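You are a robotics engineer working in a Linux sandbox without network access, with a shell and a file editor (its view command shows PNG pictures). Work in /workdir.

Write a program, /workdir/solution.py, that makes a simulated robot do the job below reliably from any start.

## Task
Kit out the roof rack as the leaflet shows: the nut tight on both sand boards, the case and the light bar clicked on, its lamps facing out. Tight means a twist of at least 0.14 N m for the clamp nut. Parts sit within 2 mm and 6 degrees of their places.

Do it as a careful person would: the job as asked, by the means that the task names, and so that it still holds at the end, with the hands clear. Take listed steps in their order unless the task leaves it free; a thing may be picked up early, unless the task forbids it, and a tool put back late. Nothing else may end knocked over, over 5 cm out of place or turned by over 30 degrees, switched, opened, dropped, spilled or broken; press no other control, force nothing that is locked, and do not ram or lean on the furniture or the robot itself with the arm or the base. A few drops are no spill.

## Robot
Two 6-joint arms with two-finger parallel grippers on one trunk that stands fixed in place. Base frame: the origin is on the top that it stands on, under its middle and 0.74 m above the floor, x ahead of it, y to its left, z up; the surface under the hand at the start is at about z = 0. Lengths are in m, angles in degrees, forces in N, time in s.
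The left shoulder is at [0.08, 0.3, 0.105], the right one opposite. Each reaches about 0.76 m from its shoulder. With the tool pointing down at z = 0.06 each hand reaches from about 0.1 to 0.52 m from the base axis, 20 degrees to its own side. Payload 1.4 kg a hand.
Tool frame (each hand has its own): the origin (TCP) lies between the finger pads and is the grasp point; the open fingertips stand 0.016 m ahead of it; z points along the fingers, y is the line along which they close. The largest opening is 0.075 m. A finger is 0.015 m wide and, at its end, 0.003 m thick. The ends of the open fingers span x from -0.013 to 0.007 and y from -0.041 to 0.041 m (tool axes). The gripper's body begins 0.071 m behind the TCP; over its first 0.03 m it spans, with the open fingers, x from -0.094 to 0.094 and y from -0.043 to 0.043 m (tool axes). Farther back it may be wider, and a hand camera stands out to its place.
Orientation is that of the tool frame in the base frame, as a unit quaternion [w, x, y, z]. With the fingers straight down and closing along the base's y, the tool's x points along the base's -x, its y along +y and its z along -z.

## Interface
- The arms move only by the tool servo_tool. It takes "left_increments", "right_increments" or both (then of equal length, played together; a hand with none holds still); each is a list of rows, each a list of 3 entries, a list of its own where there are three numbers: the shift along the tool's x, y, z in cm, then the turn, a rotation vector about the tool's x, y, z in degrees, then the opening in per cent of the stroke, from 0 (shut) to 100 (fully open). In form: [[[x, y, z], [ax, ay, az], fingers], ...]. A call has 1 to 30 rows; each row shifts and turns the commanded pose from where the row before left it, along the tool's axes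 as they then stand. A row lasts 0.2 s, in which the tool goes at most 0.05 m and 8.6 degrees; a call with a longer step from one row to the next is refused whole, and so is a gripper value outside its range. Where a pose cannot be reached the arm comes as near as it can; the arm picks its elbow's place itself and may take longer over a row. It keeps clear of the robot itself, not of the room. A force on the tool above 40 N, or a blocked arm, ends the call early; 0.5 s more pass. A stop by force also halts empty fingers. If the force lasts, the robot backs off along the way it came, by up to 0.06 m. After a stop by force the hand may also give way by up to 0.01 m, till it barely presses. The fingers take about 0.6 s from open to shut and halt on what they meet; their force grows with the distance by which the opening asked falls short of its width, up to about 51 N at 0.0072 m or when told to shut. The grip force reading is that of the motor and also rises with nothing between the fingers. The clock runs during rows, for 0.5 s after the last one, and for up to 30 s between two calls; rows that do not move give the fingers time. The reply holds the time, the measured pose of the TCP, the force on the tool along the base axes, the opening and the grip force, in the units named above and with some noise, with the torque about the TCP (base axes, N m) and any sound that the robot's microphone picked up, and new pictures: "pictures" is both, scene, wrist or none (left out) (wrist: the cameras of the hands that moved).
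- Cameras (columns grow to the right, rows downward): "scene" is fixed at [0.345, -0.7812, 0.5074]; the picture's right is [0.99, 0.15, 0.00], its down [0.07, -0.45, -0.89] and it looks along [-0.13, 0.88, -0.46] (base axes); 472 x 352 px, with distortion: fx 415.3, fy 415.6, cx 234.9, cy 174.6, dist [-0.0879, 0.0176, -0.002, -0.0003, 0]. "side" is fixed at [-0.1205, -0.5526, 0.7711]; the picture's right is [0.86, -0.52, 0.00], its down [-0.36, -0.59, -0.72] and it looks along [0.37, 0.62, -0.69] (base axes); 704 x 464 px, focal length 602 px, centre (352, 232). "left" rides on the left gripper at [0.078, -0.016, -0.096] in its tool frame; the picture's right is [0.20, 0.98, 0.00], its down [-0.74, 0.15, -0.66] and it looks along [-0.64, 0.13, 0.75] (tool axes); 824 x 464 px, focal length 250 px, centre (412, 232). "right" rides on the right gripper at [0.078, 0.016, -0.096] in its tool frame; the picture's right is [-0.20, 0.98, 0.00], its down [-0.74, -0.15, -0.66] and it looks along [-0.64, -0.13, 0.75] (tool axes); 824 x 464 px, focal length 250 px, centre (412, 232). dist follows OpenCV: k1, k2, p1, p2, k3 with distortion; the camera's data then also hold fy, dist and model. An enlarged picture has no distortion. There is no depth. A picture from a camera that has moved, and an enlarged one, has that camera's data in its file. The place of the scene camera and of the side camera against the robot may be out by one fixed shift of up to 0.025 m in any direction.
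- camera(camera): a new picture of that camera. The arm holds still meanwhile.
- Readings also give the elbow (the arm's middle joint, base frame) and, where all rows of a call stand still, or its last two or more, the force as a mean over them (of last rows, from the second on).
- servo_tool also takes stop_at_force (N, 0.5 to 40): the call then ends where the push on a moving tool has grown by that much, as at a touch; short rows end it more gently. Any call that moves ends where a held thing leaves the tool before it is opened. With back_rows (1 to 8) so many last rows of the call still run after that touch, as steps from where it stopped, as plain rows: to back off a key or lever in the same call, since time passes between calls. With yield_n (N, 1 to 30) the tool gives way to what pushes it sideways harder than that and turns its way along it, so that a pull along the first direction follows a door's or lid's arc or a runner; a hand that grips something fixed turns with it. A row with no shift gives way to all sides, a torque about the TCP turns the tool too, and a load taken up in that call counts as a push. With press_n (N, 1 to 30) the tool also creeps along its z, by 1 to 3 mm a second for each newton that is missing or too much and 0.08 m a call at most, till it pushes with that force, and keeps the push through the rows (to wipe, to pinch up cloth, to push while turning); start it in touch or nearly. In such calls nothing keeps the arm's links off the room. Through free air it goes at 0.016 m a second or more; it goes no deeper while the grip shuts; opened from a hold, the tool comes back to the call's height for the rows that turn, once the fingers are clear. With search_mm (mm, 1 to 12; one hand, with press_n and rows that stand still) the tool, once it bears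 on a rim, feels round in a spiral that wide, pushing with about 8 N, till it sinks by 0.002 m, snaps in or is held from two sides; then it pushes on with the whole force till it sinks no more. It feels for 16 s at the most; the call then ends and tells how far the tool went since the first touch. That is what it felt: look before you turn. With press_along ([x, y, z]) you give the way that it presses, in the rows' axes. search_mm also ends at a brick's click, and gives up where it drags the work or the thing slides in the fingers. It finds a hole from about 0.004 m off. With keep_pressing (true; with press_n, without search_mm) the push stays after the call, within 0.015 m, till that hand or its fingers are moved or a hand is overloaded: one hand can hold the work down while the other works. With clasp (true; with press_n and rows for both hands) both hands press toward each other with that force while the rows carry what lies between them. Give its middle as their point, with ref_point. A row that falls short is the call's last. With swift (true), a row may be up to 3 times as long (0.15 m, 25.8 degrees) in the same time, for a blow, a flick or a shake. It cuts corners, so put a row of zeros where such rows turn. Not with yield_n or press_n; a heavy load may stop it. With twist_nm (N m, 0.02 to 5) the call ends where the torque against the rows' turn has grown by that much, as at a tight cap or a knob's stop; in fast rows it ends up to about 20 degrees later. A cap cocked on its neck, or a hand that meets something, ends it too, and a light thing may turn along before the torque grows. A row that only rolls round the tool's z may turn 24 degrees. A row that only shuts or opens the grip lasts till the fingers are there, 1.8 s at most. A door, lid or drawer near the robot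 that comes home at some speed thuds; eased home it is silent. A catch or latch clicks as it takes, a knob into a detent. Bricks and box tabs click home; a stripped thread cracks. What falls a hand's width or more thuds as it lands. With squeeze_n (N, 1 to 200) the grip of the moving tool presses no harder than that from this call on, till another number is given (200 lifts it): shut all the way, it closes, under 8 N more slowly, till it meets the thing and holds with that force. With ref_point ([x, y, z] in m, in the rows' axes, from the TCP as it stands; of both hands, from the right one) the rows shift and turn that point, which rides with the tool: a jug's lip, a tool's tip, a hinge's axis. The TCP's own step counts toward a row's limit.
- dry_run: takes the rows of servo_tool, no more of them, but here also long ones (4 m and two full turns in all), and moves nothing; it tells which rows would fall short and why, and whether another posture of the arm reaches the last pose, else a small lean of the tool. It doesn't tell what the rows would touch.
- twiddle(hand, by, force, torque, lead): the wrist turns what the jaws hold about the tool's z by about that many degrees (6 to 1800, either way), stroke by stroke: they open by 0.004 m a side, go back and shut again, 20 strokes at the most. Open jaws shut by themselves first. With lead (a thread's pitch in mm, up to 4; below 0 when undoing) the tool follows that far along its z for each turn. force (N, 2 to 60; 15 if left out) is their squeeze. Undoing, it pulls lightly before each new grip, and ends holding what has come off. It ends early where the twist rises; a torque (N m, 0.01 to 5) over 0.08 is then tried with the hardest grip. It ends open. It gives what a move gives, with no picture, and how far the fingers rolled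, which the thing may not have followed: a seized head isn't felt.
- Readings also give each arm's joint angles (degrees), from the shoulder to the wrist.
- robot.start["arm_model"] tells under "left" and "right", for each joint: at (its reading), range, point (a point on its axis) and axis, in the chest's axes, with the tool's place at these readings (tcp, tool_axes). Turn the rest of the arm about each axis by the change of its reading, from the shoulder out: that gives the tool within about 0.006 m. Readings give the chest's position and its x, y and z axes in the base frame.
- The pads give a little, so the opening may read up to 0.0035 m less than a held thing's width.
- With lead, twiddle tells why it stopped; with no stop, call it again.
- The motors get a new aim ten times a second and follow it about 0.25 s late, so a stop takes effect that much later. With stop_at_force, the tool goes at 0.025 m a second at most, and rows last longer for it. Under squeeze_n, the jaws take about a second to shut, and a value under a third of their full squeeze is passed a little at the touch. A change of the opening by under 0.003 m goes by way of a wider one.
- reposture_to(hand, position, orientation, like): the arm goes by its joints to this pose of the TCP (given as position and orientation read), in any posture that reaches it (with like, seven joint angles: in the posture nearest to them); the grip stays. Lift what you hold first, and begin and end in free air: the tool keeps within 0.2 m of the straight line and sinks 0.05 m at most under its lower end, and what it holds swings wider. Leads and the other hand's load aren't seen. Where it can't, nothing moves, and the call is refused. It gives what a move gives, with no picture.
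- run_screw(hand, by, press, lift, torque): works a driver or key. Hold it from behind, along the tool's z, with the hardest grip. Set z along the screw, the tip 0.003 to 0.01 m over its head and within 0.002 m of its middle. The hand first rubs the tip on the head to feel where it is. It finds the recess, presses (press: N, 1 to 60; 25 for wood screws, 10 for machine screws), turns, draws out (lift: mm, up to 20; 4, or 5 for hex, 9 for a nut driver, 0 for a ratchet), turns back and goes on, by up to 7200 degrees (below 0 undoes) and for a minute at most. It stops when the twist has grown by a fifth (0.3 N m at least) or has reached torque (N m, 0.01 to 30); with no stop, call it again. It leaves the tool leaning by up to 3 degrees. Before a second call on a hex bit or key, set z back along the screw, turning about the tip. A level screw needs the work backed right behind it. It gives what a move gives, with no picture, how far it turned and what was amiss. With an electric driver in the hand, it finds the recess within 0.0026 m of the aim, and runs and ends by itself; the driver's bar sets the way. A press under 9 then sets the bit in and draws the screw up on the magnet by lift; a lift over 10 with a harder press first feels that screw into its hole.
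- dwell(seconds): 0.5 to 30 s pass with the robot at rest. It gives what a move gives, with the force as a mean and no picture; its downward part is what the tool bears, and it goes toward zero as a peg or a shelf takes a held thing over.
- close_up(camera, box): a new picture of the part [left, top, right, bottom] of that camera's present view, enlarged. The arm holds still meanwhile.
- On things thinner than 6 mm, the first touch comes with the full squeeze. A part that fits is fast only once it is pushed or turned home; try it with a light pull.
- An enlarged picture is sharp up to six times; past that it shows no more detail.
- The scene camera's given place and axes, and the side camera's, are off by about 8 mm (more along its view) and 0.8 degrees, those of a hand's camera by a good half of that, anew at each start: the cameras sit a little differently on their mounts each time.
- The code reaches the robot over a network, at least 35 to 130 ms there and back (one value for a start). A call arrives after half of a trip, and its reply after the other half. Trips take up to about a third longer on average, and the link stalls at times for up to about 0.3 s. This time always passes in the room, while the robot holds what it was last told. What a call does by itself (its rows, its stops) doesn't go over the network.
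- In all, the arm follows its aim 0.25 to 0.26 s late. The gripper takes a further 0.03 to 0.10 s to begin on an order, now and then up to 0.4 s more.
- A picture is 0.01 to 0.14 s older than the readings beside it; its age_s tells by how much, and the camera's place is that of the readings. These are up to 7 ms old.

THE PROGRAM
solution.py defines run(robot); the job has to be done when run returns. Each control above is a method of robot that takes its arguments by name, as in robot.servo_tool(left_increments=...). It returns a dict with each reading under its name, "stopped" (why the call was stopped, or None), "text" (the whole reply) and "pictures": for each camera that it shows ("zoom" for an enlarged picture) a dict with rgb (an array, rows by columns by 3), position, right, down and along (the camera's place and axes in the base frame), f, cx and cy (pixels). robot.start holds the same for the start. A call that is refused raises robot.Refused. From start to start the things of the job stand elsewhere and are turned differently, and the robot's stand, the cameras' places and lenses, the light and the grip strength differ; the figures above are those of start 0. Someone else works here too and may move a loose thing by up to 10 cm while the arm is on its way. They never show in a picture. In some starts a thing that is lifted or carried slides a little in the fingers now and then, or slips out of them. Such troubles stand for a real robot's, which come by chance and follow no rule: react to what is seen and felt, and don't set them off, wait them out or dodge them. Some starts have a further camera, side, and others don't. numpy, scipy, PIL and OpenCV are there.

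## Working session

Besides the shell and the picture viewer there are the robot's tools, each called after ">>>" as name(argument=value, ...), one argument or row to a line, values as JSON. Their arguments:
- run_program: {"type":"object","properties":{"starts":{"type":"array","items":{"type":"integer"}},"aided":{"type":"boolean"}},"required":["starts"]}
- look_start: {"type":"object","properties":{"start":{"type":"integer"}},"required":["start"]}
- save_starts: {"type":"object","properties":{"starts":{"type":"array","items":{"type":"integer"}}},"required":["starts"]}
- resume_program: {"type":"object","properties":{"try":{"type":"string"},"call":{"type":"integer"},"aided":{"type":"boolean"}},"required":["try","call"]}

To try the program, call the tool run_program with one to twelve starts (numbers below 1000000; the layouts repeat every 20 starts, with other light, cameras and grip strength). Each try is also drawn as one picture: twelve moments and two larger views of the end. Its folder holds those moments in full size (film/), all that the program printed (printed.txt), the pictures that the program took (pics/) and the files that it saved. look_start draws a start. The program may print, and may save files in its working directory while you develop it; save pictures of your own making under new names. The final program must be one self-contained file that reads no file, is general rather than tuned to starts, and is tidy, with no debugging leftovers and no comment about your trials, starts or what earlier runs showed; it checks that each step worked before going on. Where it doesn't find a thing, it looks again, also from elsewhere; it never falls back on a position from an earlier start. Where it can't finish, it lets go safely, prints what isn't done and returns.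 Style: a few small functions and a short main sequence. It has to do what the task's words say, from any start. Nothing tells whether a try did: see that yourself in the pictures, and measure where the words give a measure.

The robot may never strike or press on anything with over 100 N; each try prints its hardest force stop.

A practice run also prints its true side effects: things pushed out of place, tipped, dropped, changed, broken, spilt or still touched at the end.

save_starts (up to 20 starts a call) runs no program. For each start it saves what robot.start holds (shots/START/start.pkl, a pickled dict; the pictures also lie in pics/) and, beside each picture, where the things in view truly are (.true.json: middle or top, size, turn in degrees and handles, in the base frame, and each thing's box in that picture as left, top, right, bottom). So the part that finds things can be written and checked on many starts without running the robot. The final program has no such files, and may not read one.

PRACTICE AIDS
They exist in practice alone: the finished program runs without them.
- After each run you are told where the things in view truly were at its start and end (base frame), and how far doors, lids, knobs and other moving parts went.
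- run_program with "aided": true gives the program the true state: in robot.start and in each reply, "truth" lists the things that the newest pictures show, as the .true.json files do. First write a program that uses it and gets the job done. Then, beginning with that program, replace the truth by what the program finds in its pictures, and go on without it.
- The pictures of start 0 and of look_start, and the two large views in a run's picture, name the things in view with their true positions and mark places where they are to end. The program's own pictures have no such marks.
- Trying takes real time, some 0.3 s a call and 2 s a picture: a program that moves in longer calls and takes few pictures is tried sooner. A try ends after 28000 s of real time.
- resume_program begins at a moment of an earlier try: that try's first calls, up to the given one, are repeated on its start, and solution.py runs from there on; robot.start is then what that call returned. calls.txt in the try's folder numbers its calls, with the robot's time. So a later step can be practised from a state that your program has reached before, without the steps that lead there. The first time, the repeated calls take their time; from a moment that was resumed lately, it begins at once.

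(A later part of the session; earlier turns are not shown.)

```bash
cd /workdir; cat src/a_geom.py src/b_vision.py
```

```text
from collections import namedtuple
from functools import cache, cached_property
from itertools import islice, product, takewhile

import cv2
import numpy as np
from scipy.optimize import least_squares
from scipy.spatial.transform import Rotation

# Lengths are in mm and angles in degrees. A pose is a 4 x 4 matrix.

# ---------------------------------------------------------------- geometry


def pose(shift=(0, 0, 0), turn=(0, 0, 0)):
    T = np.eye(4)
    T[:3, :3], T[:3, 3] = cv2.Rodrigues(np.radians(turn))[0], shift
    return T


def rigid(axes, metres):
    T = np.eye(4)
    T[:3, :3], T[:3, 3] = Rotation.from_matrix(axes).as_matrix(), np.multiply(metres, 1000)
    return T


def upright(x, y, z=0, yaw=0):
    return pose((x, y, z), (0, 0, yaw))


def twist(T):
    """The shift and the turn of a pose, as six numbers."""
    return np.r_[T[:3, 3], np.degrees(Rotation.from_matrix(T[:3, :3]).as_rotvec())]


def inv(T):
    return np.linalg.inv(T)


def apply(T, points):
    return np.asarray(points, float) @ T[:3, :3].T + T[:3, 3]


def unit(v):
    return v / (np.linalg.norm(v, axis=-1, keepdims=True) + 1e-12)


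def dot(a, b):
    return (a * b).sum(-1)


def yaw_of(T):
    return np.degrees(np.arctan2(T[1, 0], T[0, 0]))


def tilt_of(T):
    return np.degrees(np.arccos(np.clip(T[2, 2], -1, 1)))


def levelled(T):
    """The pose with a slight tilt taken out, so that one of its axes is plumb."""
    axis = T[:3, np.abs(T[2, :3]).argmax()]
    turn = np.degrees(np.cross(axis * np.sign(axis[2]), (0, 0, 1)))
    return pose(T[:3, 3], turn) @ pose(-T[:3, 3]) @ T if np.linalg.norm(turn) < 7 else T


def apart(A, B):
    return np.linalg.norm(A[:2, 3] - B[:2, 3])


def off(T, goal):
    """How far a pose is from a goal: sideways, in height, and in its turn."""
    miss = twist(inv(goal) @ T)
    return np.array([np.hypot(*miss[:2]), abs(miss[2]), np.linalg.norm(miss[3:])])


def wrap(angle, period=360):
    return (angle + period / 2) % period - period / 2


def rect(w, l, z, x=0, y=0):
    return np.array([(x + i * w / 2, y + j * l / 2, z) for i, j in ((-1, -1), (1, -1), (1, 1), (-1, 1))])


def panel(w, low, high, x, y):
    return np.array([(x - w / 2, y, low), (x + w / 2, y, low), (x + w / 2, y, high), (x - w / 2, y, high)])


def circle(d, z, x=0, y=0, n=24):
    a = np.arange(n) * 2 * np.pi / n
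    r = d / (1 + np.cos(np.pi / n))
    return np.c_[x + r * np.cos(a), y + r * np.sin(a), np.full(n, z)]


# ------------------------------------------------------------ shape models

# A tone tells how the logarithm of red, green and blue rises into a surface.
LIGHT, DARK = (.4, .4, .4), (-.4, -.4, -.4)
RED, GREEN, BLUE, YELLOW, ORANGE = (1, -.5, -.5), (-1, 2, -1), (-1, 0, 1), (1, 1, -2), (1, -1, 0)
ANY = (0, 0, 0)


class Shape:
    """Convex solids, which hide things, and points along the edges that a camera can find."""

    def __init__(self, spacing=2.0):
        self.spacing = spacing
        self.solids, self.rings, self.rows = [], [], np.zeros((0, 17))

    def edge(self, a, b, face, other, tone, radius=0, owner=-1):
        n = max(1, int(np.linalg.norm(b - a) / self.spacing + .37))
        points = a + np.outer((np.arange(n) + .5) / n, b - a)
        rest = np.r_[unit(b - a), face, other, tone, radius, owner]
        self.rows = np.vstack([self.rows, np.c_[points, np.tile(rest, (n, 1))]])

    def solid(self, rings, tone=None, radius=0):
        """A solid through a stack of rings, grown by a radius; with a tone, its outline is sought."""
        rings = np.array(rings, float)
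        middle, after = rings.mean((0, 1)), np.roll(rings, -1, 1)
        sides = unit(np.cross(after[1:] - rings[:-1], rings[1:] - after[:-1]))
        sides *= np.sign(dot(sides, rings[1:] - middle))[..., None]
        caps = [unit(np.cross(r, np.roll(r, -1, 0)).sum(0)) for r in (rings[0], rings[-1])]
        caps = [c * np.sign(c @ (r[0] - middle)) for c, r in zip(caps, (rings[0], rings[-1]))]
        bands = [np.broadcast_to(caps[0], sides[0].shape), *sides, np.broadcast_to(caps[1], sides[0].shape)]
        for i, j in np.ndindex(rings.shape[:2]) if tone else ():
            style = tone, radius, len(self.solids)
            self.edge(rings[i, j], after[i, j], bands[i][j], bands[i + 1][j], *style)
            if i:
                self.edge(rings[i - 1, j], rings[i, j], bands[i][j - 1], bands[i][j], *style)
        normals, corners = np.vstack([*sides, caps]), rings.reshape(-1, 3)
        self.solids.append((normals, (normals @ corners.T).max(1) + radius, tone))
        self.rings.append(rings + radius * np.sign(rings - middle))
        return self

    def box(self, w, l, low, high, tone=None, radius=0, x=0, y=0):
        w, l = w - 2 * radius, l - 2 * radius
        return self.solid([rect(w, l, low + radius, x, y), rect(w, l, high - radius, x, y)], tone, radius)

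    def post(self, d, low, high, tone=None, x=0, y=0, n=24):
        return self.solid([circle(d, low, x, y, n), circle(d, high, x, y, n)], tone)

    def patch(self, ring, tone, face=(0, 0, 1)):
        """The border of a flat patch on a face."""
        for a, b in zip(ring, np.roll(ring, -1, 0)):
            out = unit(np.cross(b - a, face))
            self.edge(a, b, face, out * np.sign(out @ (a - ring.mean(0))), tone)
        return self

    def hoop(self, d, z, way, tone):
        """The upper (way 1) or lower (way -1) border of a band round a post."""
        ring = circle(d, z)
        for a, b in zip(ring, np.roll(ring, -1, 0)):
            self.edge(a, b, unit((a + b) * (1, 1, 0)), (0, 0, way), tone)
        return self

    @cached_property
    def skin(self):
        """Points all over the sides of the solids."""
        points = []
        for rings in self.rings:
            step = max(6, np.ptp(rings) / 14)
            for low, high in zip(rings, rings[1:]):
                for ring in np.linspace(low, high, 2 + int(np.abs(high - low).max() / step)):
                    points += [np.linspace(a, b, 1 + int(np.abs(b - a).max() / step), endpoint=False)
                               for a, b in zip(ring, np.roll(ring, -1, 0))]
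        return np.vstack(points)

    @cached_property
    def bounds(self):
        corners = np.vstack([rings.reshape(-1, 3) for rings in self.rings])
        return np.array([corners.min(0), corners.max(0)])

    @cached_property
    def crate(self):
        """One solid round the whole shape."""
        return np.vstack([-np.eye(3), np.eye(3)]), np.r_[-self.bounds[0], self.bounds[1]], None

    def lying(self, turn):
        """The pose in which the shape lies on z = 0 after a turn, with its middle over the origin."""
        skin = apply(pose(turn=turn), self.skin)
        return pose(-np.r_[skin.mean(0)[:2], skin[:, 2].min()], turn)

    def distances(self, points, most=40):
        """How near the points come to each of the solids; below zero inside."""
        points = points[((points > self.bounds[0] - most) & (points < self.bounds[1] + most)).all(1)]
        return [(points @ normals.T - offsets).max(1).min(initial=most) for normals, offsets, _ in self.solids]

    def distance(self, points):
        return min(self.distances(points))


def entry(solid, eye, points, margin=0):
    """Where the rays from the eye enter a solid, as a share of the way to the points."""
    normals, offsets, _ = solid
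    rate = normals @ (points - eye).T
    share = (offsets + margin - normals @ eye)[:, None] / np.where(rate == 0, 1e-9, rate)
    enter, leave = np.where(rate < 0, share, 0).max(0), np.where(rate < 0, np.inf, share).min(0)
    return np.where(enter < leave, enter, np.inf)


# ------------------------------------------------------------------ vision

CELL = 2
TABLE_GRID = np.stack(np.broadcast_arrays(*np.ogrid[-130:680:CELL, -660:660:CELL], 15.), -1)
Fit = namedtuple("Fit", "pose share support seen")


class View:
    """A picture, the pose of its camera, and the shapes (with poses) that may hide things in it.

    In a lenient view an edge of the wrong tone counts too, though for less."""

    def __init__(self, picture, camera, screens=(), lenient=False):
        self.rgb = cv2.GaussianBlur(picture["rgb"].astype(np.float32), (0, 0), .6)
        self.log = np.log(self.rgb + 10)
        self.f, self.centre = float(picture["f"]), np.array([picture["cx"], picture["cy"]]) - .5
        self.size = np.array(self.rgb.shape[1::-1])
        self.camera, self.screens, self.lenient, self.slopes = camera, list(screens), lenient, {}

    def pixels(self, points):
        c = apply(inv(self.camera), points)
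        return c[..., :2] / np.maximum(c[..., 2:], 1) * self.f + self.centre

    def shows(self, pixels, border=3):
        return ((pixels > border) & (pixels < self.size - 1 - border)).all(-1)

    def hidden(self, points, margin=1.5, tones=None):
        """Which points lie behind a screen or, if their tone is red, in front of a red one."""
        hidden = np.zeros(len(points), bool)
        for shape, T in self.screens:
            eye, local = apply(inv(T), self.camera[:3, 3]), apply(inv(T), points)
            near = np.flatnonzero(np.isfinite(entry(shape.crate, eye, local, margin)))
            for solid in shape.solids if len(near) else ():
                hidden[near] |= entry(solid, eye, local[near], margin) < 1
                if tones is not None and solid[2] == RED:
                    hidden |= np.isfinite(entry(solid, eye, local)) & np.equal(tones, RED).all(-1)
        return hidden

    def median(self, levels, points):
        return np.median(cv2.remap(levels, np.float32([self.pixels(points)]), None, cv2.INTER_LINEAR))

    def relief(self, points):
        """How much the brightness changes at the points."""
        return self.median(np.linalg.norm(self.slope(LIGHT, 1), axis=2), points)

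    def slope(self, tone, blur):
        """The way in which a tone rises across the blurred picture; a sharp rise counts little more than a clear one."""
        if (tone, blur) not in self.slopes:
            level = cv2.GaussianBlur(self.log @ np.float32(tone if any(tone) else LIGHT), (0, 0), blur)
            down, right = np.gradient(level * 2.5 * blur)
            self.slopes[tone, blur] = np.dstack([right, down]) / (np.hypot(right, down) + .2)[..., None]
        return self.slopes[tone, blur]

    def from_above(self, grid=TABLE_GRID):
        """The picture laid out on a grid, and the cells that it shows well."""
        pixels, coarse = self.pixels(grid), grid[1::3, 1::3]
        shown = self.shows(pixels[1::3, 1::3], 6) & (unit(coarse - self.camera[:3, 3])[..., 2] < -.5)
        shown[shown] = ~self.hidden(coarse[shown], 4, RED)
        plan = cv2.remap(self.log, np.float32(pixels), None, cv2.INTER_LINEAR, borderMode=cv2.BORDER_REPLICATE)
        return plan, shown.repeat(3, 0).repeat(3, 1)


def blobs(plan, shown, tone, width, count):
    """The table's spots, narrower than the width, that stand out most in a tone: each as a pose along its length."""
    level, window = cv2.GaussianBlur(plan @ np.float32(tone), (0, 0), 1), np.ones((width // CELL | 1,) * 2)
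    rise = np.where(shown, level - cv2.dilate(cv2.erode(np.where(shown, level, 99), window), window), 0)
    for _ in range(count):
        peak = rise.argmax()
        if rise.flat[peak] < .15:
            return
        labels = cv2.connectedComponents(np.uint8(rise > .6 * rise.flat[peak]))[1]
        blob = labels == labels.flat[peak]
        rise[cv2.dilate(np.uint8(blob), np.ones((9, 9))) > 0] = 0
        (x, y), sides, yaw = cv2.minAreaRect(np.float32(TABLE_GRID[blob][:, :2]))
        yield upright(x, y, 0, yaw + 90 * (sides[1] > sides[0])), max(sides) + CELL


def strips(votes, length, width, count):
    """The table's spots at which a rectangle covers the most votes: each as a pose along its length."""
    levels, cells = [], TABLE_GRID[:61, :61] - TABLE_GRID[30, 30]
    for yaw in range(0, 180, 10):
        inside = (np.abs(apply(upright(0, 0, 0, -yaw), cells)[..., :2]) < (length / 2, width / 2)).all(-1)
        levels.append(cv2.filter2D(np.float32(votes), -1, inside / inside.sum()))
    level, yaws = np.max(levels, 0), 10 * np.argmax(levels, 0)
    for _ in range(count):
        x, y, _ = TABLE_GRID.reshape(-1, 3)[level.argmax()]
        if level.max() > .25:
            yield upright(x, y, 0, yaws.flat[level.argmax()])
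        level[np.hypot(TABLE_GRID[..., 0] - x, TABLE_GRID[..., 1] - y) < 25] = 0


def rounds(plan, shown, radii, count):
    """The table's spots round which edges run at each of the radii."""
    slope = (np.dstack(np.gradient(plan.mean(2))) @ (1, 1j)) ** 2
    slope /= np.abs(slope) + .0015
    ray, level = np.indices((15, 15)).transpose(1, 2, 0) @ (CELL, CELL * 1j) - CELL * (7 + 7j), shown
    for radius in radii:
        band = np.exp(-.5 * (np.abs(ray) - radius) ** 2)
        ring = band / band.sum() * np.exp(2j * np.angle(ray))
        level = np.minimum(level, cv2.filter2D(slope.real, -1, ring.real) + cv2.filter2D(slope.imag, -1, ring.imag))
    for _ in range(count):
        x, y, _ = TABLE_GRID.reshape(-1, 3)[level.argmax()]
        level[np.hypot(TABLE_GRID[..., 0] - x, TABLE_GRID[..., 1] - y) < 15] = 0
        yield upright(x, y)


class Outline:
    """The points of a shape's edges that a view shows with the shape at pose T."""

    def __init__(self, view, shape, T):
        eye, rows = apply(inv(T), view.camera[:3, 3]), shape.rows
        front, other = (dot(rows[:, :3] - eye, rows[:, k:k + 3]) < 0 for k in (6, 9))
        index = np.flatnonzero(np.where(rows[:, 16] < 0, front, front != other))
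        point, along, face, other, tone, radius, owner = np.split(rows[index], [3, 6, 9, 12, 15, 16], 1)
        across = np.cross(along, unit(point - eye))
        out = unit(across) * np.sign(dot(across, other + face * (owner >= 0)))[:, None]
        point = point + radius * out
        probe = point + .5 * np.where(owner < 0, face, out)
        keep = np.ones(len(point), bool)
        for i, solid in enumerate(shape.solids):
            share = entry(solid, eye, probe)
            alike = (owner[:, 0] >= 0) & (solid[2] is None or (tone == solid[2]).all(1))
            keep &= (owner[:, 0] == i) | (share > 1) & ~(alike & np.isfinite(share))
        whole = keep.sum()
        keep &= view.shows(view.pixels(apply(T, point))) & ~view.hidden(apply(T, probe), tones=tone)
        self.view, self.index, self.tone, self.seen = view, index[keep], tone[keep], keep.sum() / max(whole, 1)
        self.point, self.out = apply(T, point[keep]), out[keep] @ T[:3, :3].T
        flat = self.out @ view.camera[:3, :2]
        self.pixel, self.normal = view.pixels(self.point), unit(flat)
        self.gain = view.f / apply(inv(view.camera), self.point)[:, 2] / np.linalg.norm(flat, axis=1)
        self.weight = np.linalg.norm(across[keep], axis=1) ** 2

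    def slopes(self, frame):
        """How far each point moves along its normal, in pixels, with shifts and turns in a frame."""
        point, out = apply(inv(frame), self.point), self.out @ frame[:3, :3]
        return self.gain[:, None] * np.c_[out, np.radians(np.cross(point, out))]

    def crossings(self, reach):
        """Along each point's normal: the offsets of the picture's edges, and how well each suits."""
        steps, side = np.arange(-reach - 2, reach + 3), self.normal[:, ::-1] * (1, -1)
        grid = self.pixel[:, None] + steps[:, None] * self.normal[:, None]
        rgb = np.mean([cv2.remap(self.view.rgb, np.float32(grid + k * side[:, None]), None, cv2.INTER_LINEAR,
                                 borderMode=cv2.BORDER_REPLICATE) for k in (-1.5, 0, 1.5)], 0)
        sharp = np.linalg.norm(rgb[:, 2:] - rgb[:, :-2], axis=2)
        before, here, after = sharp[:, :-2], sharp[:, 1:-1], sharp[:, 2:]
        rise = np.log(rgb[:, :-4] + 10) - np.log(rgb[:, 4:] + 10)
        step, contrast = dot(rise, self.tone[:, None]), np.abs(rise).mean(2) * 2
        step = np.where(self.tone.any(1)[:, None], np.maximum(step, np.minimum(contrast, .13 * self.view.lenient)), contrast)
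        suit = np.maximum(step - .04, 0) / (np.abs(step) + .2) * ((here >= before) & (here > after))
        return steps[2:-2] + np.clip((after - before) / (4 * here - 2 * before - 2 * after + 1e-6), -.5, .5), suit


def search(view, shape, T, spread, frame, tries=400):
    """Of many poses spread round T in a frame, the one whose outline best follows the blurred picture."""
    line = Outline(view, shape, T)
    if len(line.point) < 8:
        return T, 0
    few = np.arange(0, len(line.point), 1 + len(line.point) // 120)
    points, tones, normals, weights = apply(inv(frame), line.point[few]), line.tone[few], line.normal[few], line.weight[few]
    span = min(np.median(np.linalg.norm(line.slopes(frame) * spread, axis=1)) / 2.5, np.ptp(line.pixel) / 8)
    random, best, sight = np.random.default_rng(0), np.zeros((1, 6)), inv(view.camera) @ frame
    for shrink in (1, .4, .15):
        moves = np.vstack([best, best[random.integers(len(best), size=tries)]
                           + random.normal(size=(tries, 6)) * spread * shrink])
        turns = sight[:3, :3] @ Rotation.from_rotvec(np.radians(moves[:, 3:])).as_matrix()
        x, y, z = np.float32(turns.swapaxes(0, 1) @ points.T + apply(sight, moves[:, :3]).T[..., None])
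        u, v = (c * (view.f / np.maximum(z, 1)) + float(centre) for c, centre in zip((x, y), view.centre))
        blur, score = 2 ** round(np.log2(np.clip(span * shrink ** .6, 1, 8))), 0
        for tone in {tuple(t) for t in tones}:
            own = (tones == tone).all(1)
            slope = cv2.remap(view.slope(tone, blur), u[:, own], v[:, own], cv2.INTER_NEAREST)
            step = -slope[..., 0] * normals[own, 0] - slope[..., 1] * normals[own, 1]
            score = score + (step if any(tone) else np.abs(step)) @ weights[own]
        score = score / weights.sum() - .004 * ((moves / spread) ** 2).sum(1)
        best = moves[np.argsort(-score)[:8]]
    return frame @ pose(best[0, :3], best[0, 3:]) @ inv(frame) @ T, score.max()


def refine(view, shape, T, prior, spread, frame, reaches=(8, 4, 2)):
    """Fits a pose to a view's edges, held to the prior by its spread in a frame.

    The fit tells the share of the seen outline that lies on fitting edges, how many points do, and how much is seen."""
    firmness = np.diag(1 / np.square(spread))
    for reach in reaches:
        line = Outline(view, shape, T)
        if len(line.point) < 8:
            return Fit(T, 0, 0, 0)
        J, (offsets, suit) = line.slopes(frame), line.crossings(reach + 1)
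        move, strayed, each = np.zeros(6), twist(inv(frame) @ T @ inv(prior) @ frame), np.arange(len(J))
        for width in reach * np.array([.8, .6, .45, .35, .3]):
            misses = offsets - (J @ move)[:, None]
            best = (suit * np.exp(-.5 * (misses / (width + .5)) ** 2)).argmax(1)
            miss, found = misses[each, best], suit[each, best]
            w = line.weight * found / (1 + (miss / width) ** 2) ** 2 / (1 + width ** 2)
            move += np.linalg.solve(J.T * w @ J + firmness, J.T @ (w * miss) - firmness @ (strayed + move))
        T = frame @ pose(move[:3], move[3:]) @ inv(frame) @ T
    support = line.weight @ ((np.abs(miss) < np.maximum(1.2, line.gain / 4)) & (found > .15))
    return Fit(T, support / line.weight.sum(), support, line.seen)


def match(view, shape, guesses, spread, frame=None, tries=1000, restarts=0):
    """The best fit of a shape near any of the guesses; the spread counts in a frame, or about the guess.

    While no fit is good, it starts again from scattered poses."""
    starts, random, spread = [], np.random.default_rng(0), np.array(spread)
    for guess in guesses:
        about = upright(*guess[:3, 3]) if frame is None else frame
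        starts.append((*search(view, shape, guess, spread, about, tries), guess, about))
    starts.sort(key=lambda start: -start[1])
    best = max((refine(view, shape, T, guess, spread, about) for T, _, guess, about in starts[:3]), key=evidence)
    for k in range(restarts):
        _, _, guess, about = starts[k % len(starts)]
        if k < len(starts):
            fit = refine(view, shape, guess, guess, spread, about, (4, 3, 2))
        elif best.share < max(.93 - k / 60, .76):
            T = about @ pose(*(random.normal(size=6) * spread * min(k / 20, 1.3)).reshape(2, 3)) @ inv(about) @ guess
            T = search(view, shape, T, spread / 4, about, 100)[0] if k % 2 else T
            fit = refine(view, shape, T, guess, spread, about, (12, 6, 3, 2))
        best = max(best, fit, key=evidence)
    return best


def evidence(fit):
    """The points on fitting edges less those that are not."""
    return fit.support * (2 - 1 / max(fit.share, .01))
```

```bash
cd /workdir; cat src/z_dev.py; cat build.sh mk.sh x_drop.py; cat lg.py; df -h /workdir; free -m; nproc; du -sh runs
```

```text
# ======================= development only =======================
import pickle as _pickle, time as _time, traceback as _tb, os as _os, json as _json
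np.set_printoptions(precision=1, suppress=True, linewidth=220)
_CFG = {}
_DEV = dict(n=0, k=0, t0=_time.time(), view=None)


def _log(*a):
    with open('log.txt', 'a') as f:
        print(f"[{_DEV['n']}|{_time.time() - _DEV['t0']:.0f}s]", *a, file=f)


def _pack(r):
    r = dict(r)
    r['pictures'] = {k: {**p, 'rgb': cv2.imencode('.png', p['rgb'])[1]} for k, p in r.get('pictures', {}).items()}
    return r


def _unpack(r):
    r = dict(r)
    r['pictures'] = {k: {**p, 'rgb': cv2.imdecode(p['rgb'], 1)} for k, p in r.get('pictures', {}).items()}
    return r


def _read(path):
    out = []
    with open(path, 'rb') as f:
        try:
            while True: out.append(_pickle.load(f))
        except EOFError: return out


class _Done(BaseException): pass


class _Robot:
    def __init__(s, robot, replay=()):
        s.real, s.replay, s.f = robot, list(replay), open('log.pkl', 'wb')
        s.Refused = robot.Refused if robot else RuntimeError
        s.start = _unpack(s.replay.pop(0)[2]) if s.replay else robot.start
        _pickle.dump(('start', {'n': _DEV['n']}, _pack(s.start)), s.f)

    def __getattr__(s, name):
        def call(**kw):
            _DEV['n'] += 1
            if s.replay:
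                nm, _, r = s.replay.pop(0)
                if nm != name: raise RuntimeError(f'replay diverged at {_DEV["n"]}: {nm} vs {name}')
                r = _unpack(r)
            elif s.real is None: raise _Done()
            else: r = getattr(s.real, name)(**kw)
            _pickle.dump((name, kw, _pack(r)), s.f); s.f.flush()
            _DEV['reply'] = r
            for t in r.get('truth') or (): _DEV.setdefault('truth', {})[t['name'], round(t['centre'][0] * 25), round(t['centre'][1] * 25)] = _DEV['n'], t
            extra = {k: v for k, v in kw.items() if 'increments' not in k and k not in ('camera', 'box', 'press_along') and (k, v) != ('seconds', .5)}
            if extra or r.get('stopped') or 'heard' in r['text'] or 'reach' in r['text']:
                keep = [l for l in r['text'].split('\n') if not l.startswith(('left_', 'right_', 'chest', 'time:')) and 'joints allow' not in l]
                _log('   CALL', name, extra, 't', r.get('time'), [(r[h + '_position'], r[h + '_wrist_force'], r[h + '_torque'][2], r[h + '_joint angles'][-1]) for h in ('left', 'right') if h + '_increments' in kw and name != 'dry_run'], '| stopped:', r.get('stopped'), '|', ' / '.join(keep)[:700])
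            return r
        return call


def _overlay(view, shape, T, tag):
    im = np.ascontiguousarray((255 * (view.rgb / 255.) ** .7).astype(np.uint8))
    l = Outline(view, shape, T)
    if len(l.point):
        o, suit = l.crossings(2); ok = ((np.abs(o) < 1.2) & (suit > .15)).any(1)
        for p, good in zip(l.pixel, ok):
            cv2.circle(im, tuple(int(round(c)) for c in p * 16), 20, (0, 255, 0) if good else (255, 0, 255), -1, cv2.LINE_AA, 4)
    cv2.putText(im, f"{_DEV['n']} {tag}", (5, 22), 0, .7, (255, 255, 0), 2)
    cv2.imwrite(f"ov_{_DEV['n']:04d}_{tag}.jpg", im[..., ::-1])


def _trace(name, show):
    inner = globals()[name]
    def outer(*a, **k):
        try: r = inner(*a, **k)
        except Trouble as e:
            _log('  !', name, e); raise
        show(r, *a, **k)
        return r
    globals()[name] = outer


def _keep(r, view, shape, *a, **k):
    _DEV['last'] = (view, shape, r)


def _fit(tag):
    v, shape, f = _DEV['last']; _overlay(v, shape, f.pose, tag)
    return f'{tag} share {f.share:.2f} n {f.support:.0f} seen {f.seen:.2f}'


def _brief(T): return None if T is None else twist(T)


_trace('refine', _keep); _trace('match', _keep)
_trace('measure', lambda r, sc, arm, part, *a, **k: _log('  ', _fit('measure'), _brief(_DEV['last'][2].pose), r is not None))
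_trace('look_at_load', lambda r, sc, arm, *a: _log('  ', _fit('load'), 'tool in part', twist(inv(arm.held.pose) @ DOWN), 'w', round(arm.width, 1)))
_trace('look_at_rack', lambda r, sc, arm, near: _sys._getframe(2).f_code.co_name == 'inspect' and _log('  ', _fit('rack')))
_trace('look_at_place', lambda r, sc, arm, place: _log('  ', _fit('rack'), twist(inv(sc.rack @ place) @ r), *(['LOAD AT', twist(inv(r) @ arm.tool @ arm.held.pose)] if arm.held else [])))
import sys as _sys
_trace('off', lambda r, T, goal: _sys._getframe(2).f_code.co_name in ('pick', 'align', 'sits') and _log('     off', twist(inv(goal) @ T)))
_trace('plan_move', lambda p, sc, part, goals: _log('PLAN', part.name, _brief(part.pose), round(p.score, 1), p.arm and (p.arm.side, twist(p.grasp @ DOWN), _brief(p.goal))))
_trace('plan_drag', lambda p, sc, part: _log('DRAG', part.name, _brief(part.pose), round(p.score, 1), p.arm and (p.arm.side, twist(p.grasp @ DOWN), p.goal)))
_trace('survey', lambda r, sc: _log('SURVEY rack', _brief(sc.rack), 'sightings', [sum(s[0] is a for s in sc.sightings) for a in sc.arms], [a.offsets for a in sc.arms], [twist(T)[[0, 1, 5]] for T in sc.leaflets], *[f'\n     {p.name} {_brief(p.pose)}' for p in sc.parts]))
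for _n in ('find', 'put_down', 'let_go', 'travel', 'pick', 'seat', 'sits', 'set_aside', 'inspect', 'tighten'):
    _trace(_n, lambda r, *a, _n=_n: _n in ('travel', 'let_go', 'find') or _log(' =', _n, getattr(r, 'side', r) if r is not None else ''))
_settle, _move = Arm.settle, Arm.move


def _dev_move(arm, stations, stride=8, start=None):
    _move(arm, stations, stride, start)
    if stride < 5:
        aim = arm.pose_at(stations[-1])
        _log('       move', stride, 'miss', (arm.tool - aim)[:3, 3])


Arm.move = _dev_move
_run, _mount = run, mount


def mount(scene, part):
    state = dict(scene={k: v for k, v in vars(scene).items() if k not in ('arms', 'parts', 'sightings', 'board_rest')}, board_rest=[T for _, T in scene.board_rest],
                 sightings=[(a.side, j, T) for a, j, T in scene.sightings],
                 arms=[{k: getattr(a, k) for k in ('offsets', 'joints', 'width', 'opening', 'mount')} for a in scene.arms],
                 parts=[{k: getattr(p, k) for k in ('pose', 'done', 'mistaken', 'fallen', 'looks', 'searches')} for p in scene.parts])
    try: _pickle.dump(state, open(f"snap_{_DEV['n']}.pkl", 'wb'))
    except Exception as e: _log('snap failed', e)
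    _log('#### MOUNT', part.name)
    return _mount(scene, part)


def _restore(scene):
    state = _pickle.load(open(f"{_CFG['run']}/snap_{_CFG['snap']}.pkl", 'rb'))
    vars(scene).update(state['scene']); scene.board_rest = [(BOARD_REST, T) for T in state['board_rest']]
    scene.sightings = [([a for a in scene.arms if a.side == h][0], j, T) for h, j, T in state['sightings']]
    for o, d in zip(scene.arms + scene.parts, state['arms'] + state['parts']): vars(o).update(d)


def run(robot):
    replay = []
    if 'run' in _CFG:
        L = _read(_CFG['run'] + '/log.pkl'); first = L[0][1].get('n', 0); n = _DEV['n'] = _CFG.get('snap', 0)
        replay = L[:1] + L[1 + n - first:1 + _CFG.get('upto', n) - first]
        if n: globals()['survey'] = _restore
    try: _run(_Robot(robot, replay))
    except _Done: pass
    except Exception:
        _log(_tb.format_exc()); print(_tb.format_exc()[-600:])
    _log('END', _DEV.get('reply', {}).get('time'))
#!/bin/bash
# build.sh [dev [run snap [upto]]]: concatenates the sources into solution.py
cd /workdir; cat src/[a-h]_*.py > solution.py
if [ "$1" = dev ]; then cat src/z_dev.py >> solution.py
  [ -n "$2" ] && echo "_CFG.update(run='$(ls -d /workdir/runs/$2* | head -1)', snap=$3, upto=${4:-$3})" >> solution.py; fi
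python3 -c "import ast;ast.parse(open('/workdir/solution.py').read())"; wc -l solution.py
#!/bin/bash
# mk.sh RUN SNAP "cfg": dev build with the drop harness, resumed from a snapshot
cd /workdir; if [ "$1" = - ]; then ./build.sh dev; else ./build.sh dev $1 $2; fi; cat x_drop.py >> solution.py; echo "_CFG.update($3)" >> solution.py


# ---- drop test: lets parts fall on their way, and goes on past parts that fail
_RND = {}
_NAMES = dict(board='sand board', nut='clamp nut', bar='light bar', case='model cargo case', box='model cool box', can='model jerry can', extinguisher='model extinguisher')


def _truth(part, since):
    return [(n, np.multiply(t['centre'], 1000), t.get('yaw'), t.get('tilt')) for n, t in _DEV.get('truth', {}).values()
            if t['name'] == _NAMES[part.name.split()[-1]] and n > since]


_servo = Arm.servo


def _dropping(arm, rows, **options):
    if arm.held and arm.held.part.name in _RND['todo'] and len(rows) > 7 and _sys._getframe(3).f_code.co_name == 'cross':
        part = arm.held.part
        _RND['todo'].remove(part.name)
        k = _RND['r'].integers(1, len(rows) - 1)
        _servo(arm, rows[:k][:-2])
        arm.held = None
        inc = arm.increments(list(rows[:k][-2:]) + list(rows[k:k + 2]))
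        for row in list(inc.values())[0][-2:]: row[2] = min(100, (arm.width + 12) / .75)
        arm.take(arm.robot.servo_tool(**inc)); arm.grip(0)
        part.pose, part.fallen, part.used, part.searches = upright(*arm.tool[:2, 3], DECK), True, [], 0
        _RND['at'] = _DEV['n']
        _log('DROPPED', part.name, arm.tool[:3, 3])
        raise Trouble(f"drop {part.name}")
    return _servo(arm, rows, **options)


Arm.servo = _dropping
_trace('find', lambda r, sc, part: part.fallen and _log('   FOUND', twist(part.pose), 'tilt', round(tilt_of(part.pose)), 'TRUTH', _truth(part, _DEV['n'] - 8)))


def _run(robot):
    scene = Scene([Arm(robot, "right"), Arm(robot, "left")])
    _RND['r'] = np.random.default_rng(int(robot.start['pictures']['left']['rgb'].sum()))
    _RND['todo'] = [p.name for p in scene.parts if _RND['r'].random() < _CFG.get('p', .5) and _CFG.get('only', '') in p.name] * _CFG.get('times', 1)
    out = []; _RND['todo'] += _CFG.get('more', [])
    if attempt(survey, scene):
        for part in scene.parts[:_CFG.get('parts', 9)]:
            drop = part.name in _RND["todo"]; part.misses = _CFG.get("misses", 0)
            for k in range(_CFG.get("tries", 10)):
                if not part.done and part.searches < 2:
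                    attempt(mount, scene, part)
                for arm in scene.arms:
                    if arm.held:
                        attempt(put_down, scene, arm)
            if drop or not part.done:
                _log('RESULT', part.name, 'dropped' * drop, part.done, _truth(part, _RND.get('at', 0)) if not part.done else '')
                out.append((part.name, part.done))
    for arm in scene.arms:
        attempt(cross, scene, arm, arm.polar(*PARK))
    print(out)


_sits = sits
tighten = lambda scene, arm, nut: None
sits = lambda scene, arm, part, place: bool(part.thread) or _sits(scene, arm, part, place)
import pickle,cv2,numpy as np,sys,glob
def read(run):
    out=[]
    with open(glob.glob(f'/workdir/runs/{run}*/log.pkl')[0],'rb') as f:
        try:
            while True: out.append(pickle.load(f))
        except EOFError: return out[:1]+[None]*out[0][1].get('n',0)+out[1:]
def pic(e): return cv2.imdecode(list(e[2]['pictures'].values())[0]['rgb'],1)
if __name__=='__main__':
    # lg.py run cols width n n n ... : montage of overlays or raw pictures
    from dev import sheet
    L=read(sys.argv[1]);ims=[]
    for a in sys.argv[4:]:
        n=int(a.rstrip('r'));f=[] if a.endswith('r') else glob.glob(f'/workdir/runs/{sys.argv[1]}*/ov_{n:04d}_*')
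        im=cv2.imread(f[-1])[...,::-1] if f else np.uint8(255*(pic(L[n])/255.)**.7)
        im=np.ascontiguousarray(im)
        if not f: cv2.putText(im,str(n),(5,22),0,.7,(255,255,0),2)
        ims.append(im)
    sheet(ims,int(sys.argv[2]),'/workdir/pics/a.png',int(sys.argv[3]))
Filesystem      Size  Used Avail Use% Mounted on
/dev/vda        252G  4.8G   77G   6% /
               total        used        free      shared  buff/cache   available
Mem:            3984         366        3429          13         435        3617
Swap:              0           0           0
2
3.1G	runs
```

View /workdir/pics/bar_sides.png

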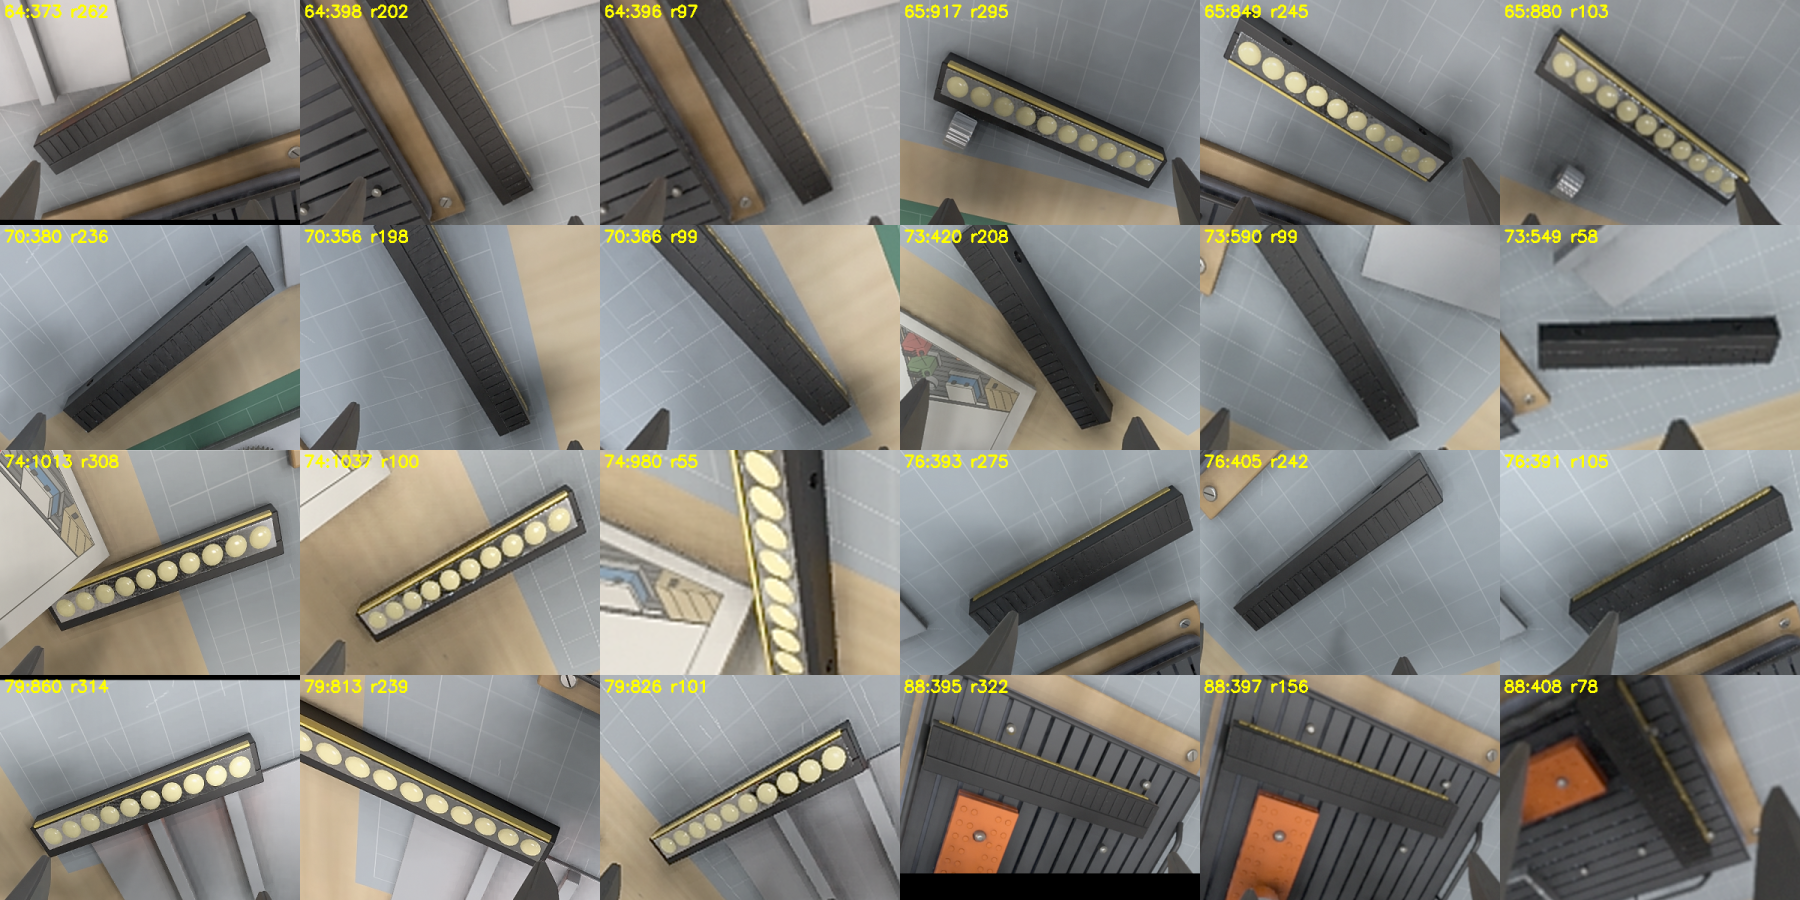

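```bash
cd /workdir; cat dev.py | head -80; cat t68.py; cat bench.py | head -70; ls runs | tail -40; ls runs/035_start63 | head -20; ls runs/035_start63/pics | head; ls runs/035_start63/pics | wc -l; ls runs/*/log.pkl
```

```text
import pickle,glob,json,numpy as np,cv2
from PIL import Image
def load(*names):
    g={}
    for n in names: exec(compile(open(f'/workdir/src/{n}.py').read(),n,'exec'),g)
    return g
def campose(p):
    T=np.eye(4);u,_,v=np.linalg.svd(np.array([p['right'],p['down'],p['along']]).T);T[:3,:3]=u@v;T[:3,3]=np.array(p['position'])*1000;return T
def toolpose(o,h):
    from scipy.spatial.transform import Rotation
    q=o[h+'_orientation'];T=np.eye(4);T[:3,:3]=Rotation.from_quat([*q[1:],q[0]]).as_matrix();T[:3,3]=np.array(o[h+'_position'])*1000;return T
def picfile(f):
    p=json.load(open(f+'.json'));p['rgb']=np.array(Image.open(f+'.png').convert('RGB'));return p
def draw(g,view,items,k=1,gamma=.7,rgb=None):
    im=(255*((view.rgb if rgb is None else rgb)/255.)**gamma).astype(np.uint8)
    if k!=1: im=cv2.resize(im,None,fx=k,fy=k,interpolation=cv2.INTER_CUBIC)
    im=np.ascontiguousarray(im)
    for shape,T in items:
        l=g['Outline'](view,shape,T)
        if not len(l.point): continue
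        off,suit=l.crossings(view,2)
        ok=((np.abs(off)<1.2)&(suit>.15)).any(1)
        for p,o in zip(l.pixel,ok): cv2.circle(im,tuple(int(round(c)) for c in ((p+.5)*k-.5)*16),12,(0,255,0) if o else (255,0,255),-1,cv2.LINE_AA,4)
    return im
def sheet(ims,cols,out,W=None):
    if W: ims=[cv2.resize(i,(W,int(i.shape[0]*W/i.shape[1])),interpolation=cv2.INTER_AREA) for i in ims]
    h=max(i.shape[0] for i in ims);w=max(i.shape[1] for i in ims);rows=(len(ims)+cols-1)//cols
    M=np.zeros((rows*h,cols*w,3),np.uint8)
    for k,i in enumerate(ims): M[k//cols*h:k//cols*h+i.shape[0],k%cols*w:k%cols*w+i.shape[1]]=i
    Image.fromarray(M).save(out)
def calibrate(g,make,par,free,obs,rounds=3,reach=3,prior=None,sig=3.,verbose=True):
    """obs: list of dict(views,T,prior,spread). Joint fit of shape parameters and poses."""
    Outline,pose,twist,inv=g['Outline'],g['pose'],g['twist'],g['inv']
    par=dict(par);p0=dict(par)
    for r in range(rounds):
        sh=make(par);D=[]
        for k in free:
            for e in (1e-4,-1e-4):
                s2=make({**par,k:par[k]+e})
                if s2.rows.shape==sh.rows.shape: break
            D.append((s2.rows-sh.rows)/e)
        D=np.array(D);n=len(free);H=np.eye(n)/sig**2;b=np.array([(p0[k]-par[k]) for k in free])/sig**2;tot=[]
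        for k,(v,s) in (prior or {}).items(): i=free.index(k);H[i,i]+=1/s**2;b[i]+=(v-par[k])/s**2
        for o in obs:
            o['T'],o['q']=g['refine'](o['views'],sh,o['T'],o['prior'],o['spread'],(reach,2))
            if o['q']<.3: continue
            Js=[];ms=[];ws=[]
            for v in o['views']:
                l=Outline(v,sh,o['T'])
                if not len(l.point): continue
                off,suit=l.crossings(v,reach);j=(suit*np.exp(-.5*(off/(reach*.6))**2)).argmax(1);e=np.arange(len(j));m=off[e,j]
                Jp=(D[:,l.index,:3]*l.jacobian[None,:,:3]).sum(2)+D[:,l.index,15]*l.gain
                Js.append(np.c_[Jp.T,l.jacobian]);ms.append(m);ws.append(l.weight*suit[e,j]/(1+(m/(reach*.4))**2)**2)
            J=np.vstack(Js);m=np.concatenate(ms);w=np.concatenate(ws);A=J.T*w@J;c=J.T@(w*m)
            F=np.diag(1/np.square(o['spread']));A[n:,n:]+=F;c[n:]-=F@twist(inv(o['prior'])@o['T'])
            S=A[:n,n:]@np.linalg.inv(A[n:,n:]);H+=A[:n,:n]-S@A[n:,:n];b+=c[:n]-S@c[n:];tot.append(np.sqrt(w@m**2/w.sum()))
        d=np.linalg.solve(H,b)
        for k,x in zip(free,d): par[k]+=x
    if verbose:
        sd=np.sqrt(np.diag(np.linalg.inv(H)))
        print('rms',np.round(np.mean(tot),3),len(tot),'of',len(obs),' '.join(f'{k}={par[k]:.2f}({s:.2f})' for k,s in zip(free,sd)))
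    return par
def calibrate2(g,make,par,free,obs,reaches=(8,6,4,3,2,2),prior=None,sig=3.):
    """like calibrate, but obs['views'] holds (view, extra) and make(par, extra) builds the shape"""
    Outline,pose,twist,inv=g['Outline'],g['pose'],g['twist'],g['inv']
    par=dict(par);p0=dict(par);n=len(free)
    for reach in reaches:
        cache={}
        def get(x):
            if x not in cache:
                sh=make(par,x);D=[]
                for k in free:
                    for e in (1e-4,-1e-4):
                        s2=make({**par,k:par[k]+e},x)
                        if s2.rows.shape==sh.rows.shape: break
                    D.append((s2.rows-sh.rows)/e)
                cache[x]=sh,np.array(D).reshape(n,*sh.rows.shape)
            return cache[x]
        H=np.eye(n)/sig**2;b=np.array([(p0[k]-par[k]) for k in free])/sig**2;tot=[];back=[]
        for k,(v,s) in (prior or {}).items(): i=free.index(k);H[i,i]+=1/s**2;b[i]+=(v-par[k])/s**2
import lg,glob,re,sys,os
import numpy as np
# state of each dropped part afterwards
NM=dict(board='sand board', nut='clamp nut', bar='light bar', case='model cargo case', box='model cool box', can='model jerry can', extinguisher='model extinguisher')
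for run in sorted(glob.glob(f'runs/{sys.argv[1]}*')):
    name=os.path.basename(run);L=lg.read(name);print(name[4:])
    for l in open(run+'/log.txt'):
        if m:=re.match(r'\[(\d+).*DROPPED (.*?) \[(.*)\]',l):
            n=int(m[1]);at=np.array(m[3].split(),float);got=None
            for e in L[n+1:n+120]:
                c=[t for t in (e[2].get('truth') or ()) if t['name']==NM[m[2].split()[-1]]]
                if c: got=sorted(c,key=lambda t:np.hypot(*(np.array(t['centre'][:2])*1000-at[:2])));break
            print('  ',n,m[2][:12],at.round(),'->',*[([round(x*1000) for x in t['centre']],t.get('yaw'),t.get('tilt')) for t in got or ()][:2])
from devs import *
import lg
def unpack(r):
    r=dict(r);r['pictures']={k:{**p,'rgb':cv2.imdecode(p['rgb'],1)} for k,p in r.get('pictures',{}).items()};return r
class Bench:
    def __init__(s,run,snap):
        s.L=lg.read(run);d=glob.glob(f'/workdir/runs/{run}*')[0]
        class R: start=unpack(s.L[0][2])
        s.scene=Scene([Arm(R,'right'),Arm(R,'left')]);s.restore(f'{d}/snap_{snap}.pkl')
    def restore(s,f):
        st=pickle.load(open(f,'rb'));vars(s.scene).update(st['scene']);s.scene.board_rest=[(BOARD_REST,T) for T in st.get('board_rest',[])]
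        for o,d in zip(s.scene.arms+s.scene.parts,st['arms']+st['parts']): vars(o).update(d)
    def shot(s,n):
        e=s.L[n];arm=[a for a in s.scene.arms if a.side==e[1]['camera']][0]
        k=n
        while k>0 and not (s.L[k] and (s.L[k][0]=='dwell' or s.L[k][0]=='servo_tool' and arm.side+'_increments' in s.L[k][1])): k-=1
        arm.take(s.L[k][2]);return Shot(arm,arm.joints,round(arm.width),list(unpack(e[2])['pictures'].values())[0])
def calib(make,par,free,obs,reaches=(6,6,4,3,2,2),prior=None,sig=3.):
    """obs: dict(views=[...],T,prior,spread,frame)"""
    par=dict(par);p0=dict(par);n=len(free)
    for reach in reaches:
        sh=make(par);D=[]
        for k in free:
            for e in (1e-4,-1e-4):
                s2=make({**par,k:par[k]+e})
                if s2.rows.shape==sh.rows.shape: break
            D.append((s2.rows-sh.rows)/e)
        D=np.array(D);H=np.eye(n)/sig**2;b=np.array([(p0[k]-par[k]) for k in free])/sig**2;tot=[];back=[];shares=[]
        for k,(v,s) in (prior or {}).items(): i=free.index(k);H[i,i]+=1/s**2;b[i]+=(v-par[k])/s**2
        for o in obs:
            Js=[];ms=[];ws=[];fr=o.get('frame',o['prior'])
            for v in o['views']:
                l=Outline(v,sh,o['T'])
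                if not len(l.point): continue
                R=int(round(reach*max(1,v.f/500)));off,suit=l.crossings(R);j=(suit*np.exp(-.5*(off/(R*.6))**2)).argmax(1);e=np.arange(len(j));m=off[e,j]
                Jp=((D[:,l.index,:3]*(l.out@o['T'][:3,:3])[None]).sum(2)+D[:,l.index,15])*l.gain
                Js.append(np.c_[Jp.T,l.slopes(fr)]);ms.append(m);ws.append(l.weight*suit[e,j]/(1+(m/(R*.5))**2)**2);shares.append(l.weight@((np.abs(m)<1.2)&(suit[e,j]>.15))/l.weight.sum())
            J=np.vstack(Js);m=np.concatenate(ms);w=np.concatenate(ws);A=J.T*w@J;c=J.T@(w*m)
            F=np.diag(1/np.square(o['spread']));A[n:,n:]+=F;c[n:]-=F@twist(inv(fr)@o['T']@inv(o['prior'])@fr)
            I=np.linalg.inv(A[n:,n:]);S=A[:n,n:]@I;H+=A[:n,:n]-S@A[n:,:n];b+=c[:n]-S@c[n:];tot.append(np.sqrt(w@m**2/w.sum()));back.append((o,I,c[n:],A[n:,:n],fr))
        d=np.linalg.solve(H,b)
        for k,x in zip(free,d): par[k]+=x
        for o,I,c,B,fr in back: e=I@(c-B@d);o['T']=fr@pose(e[:3],e[3:])@inv(fr)@o['T']
    sd=np.sqrt(np.diag(np.linalg.inv(H)))
    print('rms',np.round(np.mean(tot),3),'share',np.round(np.mean(shares),3),' '.join(f'{k}={par[k]:.2f}({s:.2f})' for k,s in zip(free,sd)))
    return par
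def hits(shape,obs):
    seen=np.zeros(len(shape.rows));good=seen.copy()
    for o in obs:
        for v in o['views']:
            l=Outline(v,shape,o['T'])
            if len(l.point):
                off,suit=l.crossings(2);seen[l.index]+=1;good[l.index]+=((np.abs(off)<1.2)&(suit>.15)).any(1)
    return seen,good
030_start61
030_start62
030_start63
030_start64
030_start65
030_start66
030_start69
030_start71
030_start72
030_start74
030_start75
030_start77
031_start75
032_start74
033_start75
034_start74
035_start63
035_start64
035_start65
035_start67
035_start70
035_start73
035_start74
035_start76
035_start78
035_start79
035_start80
035_start88
036_start100
036_start101
036_start102
036_start103
036_start104
036_start105
036_start106
036_start107
036_start108
036_start109
036_start110
036_start111
calls.txt
film.png
log.txt
ov_0089_measure.jpg
ov_0092_measure.jpg
ov_0095_measure.jpg
ov_0100_load.jpg
ov_0109_measure.jpg
ov_0119_measure.jpg
ov_0122_measure.jpg
ov_0125_measure.jpg
ov_0136_measure.jpg
ov_0142_measure.jpg
ov_0572_measure.jpg
ov_0575_measure.jpg
ov_0578_measure.jpg
ov_0588_measure.jpg
ov_0591_measure.jpg
ov_0594_measure.jpg
ov_0599_load.jpg
0
runs/005_start13/log.pkl
runs/007_start13/log.pkl
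runs/007_start9/log.pkl
runs/008_start0/log.pkl
runs/010_start40/log.pkl
runs/011_start40/log.pkl
runs/012_start40/log.pkl
runs/017_start40/log.pkl
runs/019_start40/log.pkl
runs/024_start66/log.pkl
runs/025_start0/log.pkl
runs/027_start81/log.pkl
runs/027_start82/log.pkl
runs/027_start83/log.pkl
runs/027_start84/log.pkl
runs/027_start85/log.pkl
runs/027_start86/log.pkl
runs/027_start87/log.pkl
runs/027_start88/log.pkl
runs/027_start89/log.pkl
runs/027_start96/log.pkl
runs/027_start98/log.pkl
runs/027_start99/log.pkl
runs/028_start87/log.pkl
runs/029_start67/log.pkl
runs/029_start70/log.pkl
runs/029_start73/log.pkl
runs/029_start78/log.pkl
runs/029_start79/log.pkl
runs/029_start83/log.pkl
runs/029_start87/log.pkl
runs/029_start96/log.pkl
runs/029_start98/log.pkl
runs/030_start75/log.pkl
runs/031_start75/log.pkl
runs/032_start74/log.pkl
runs/033_start75/log.pkl
runs/034_start74/log.pklls: cannot access 'runs/035_start63/pics': No such file or directory
ls: cannot access 'runs/035_start63/pics': No such file or directory
```

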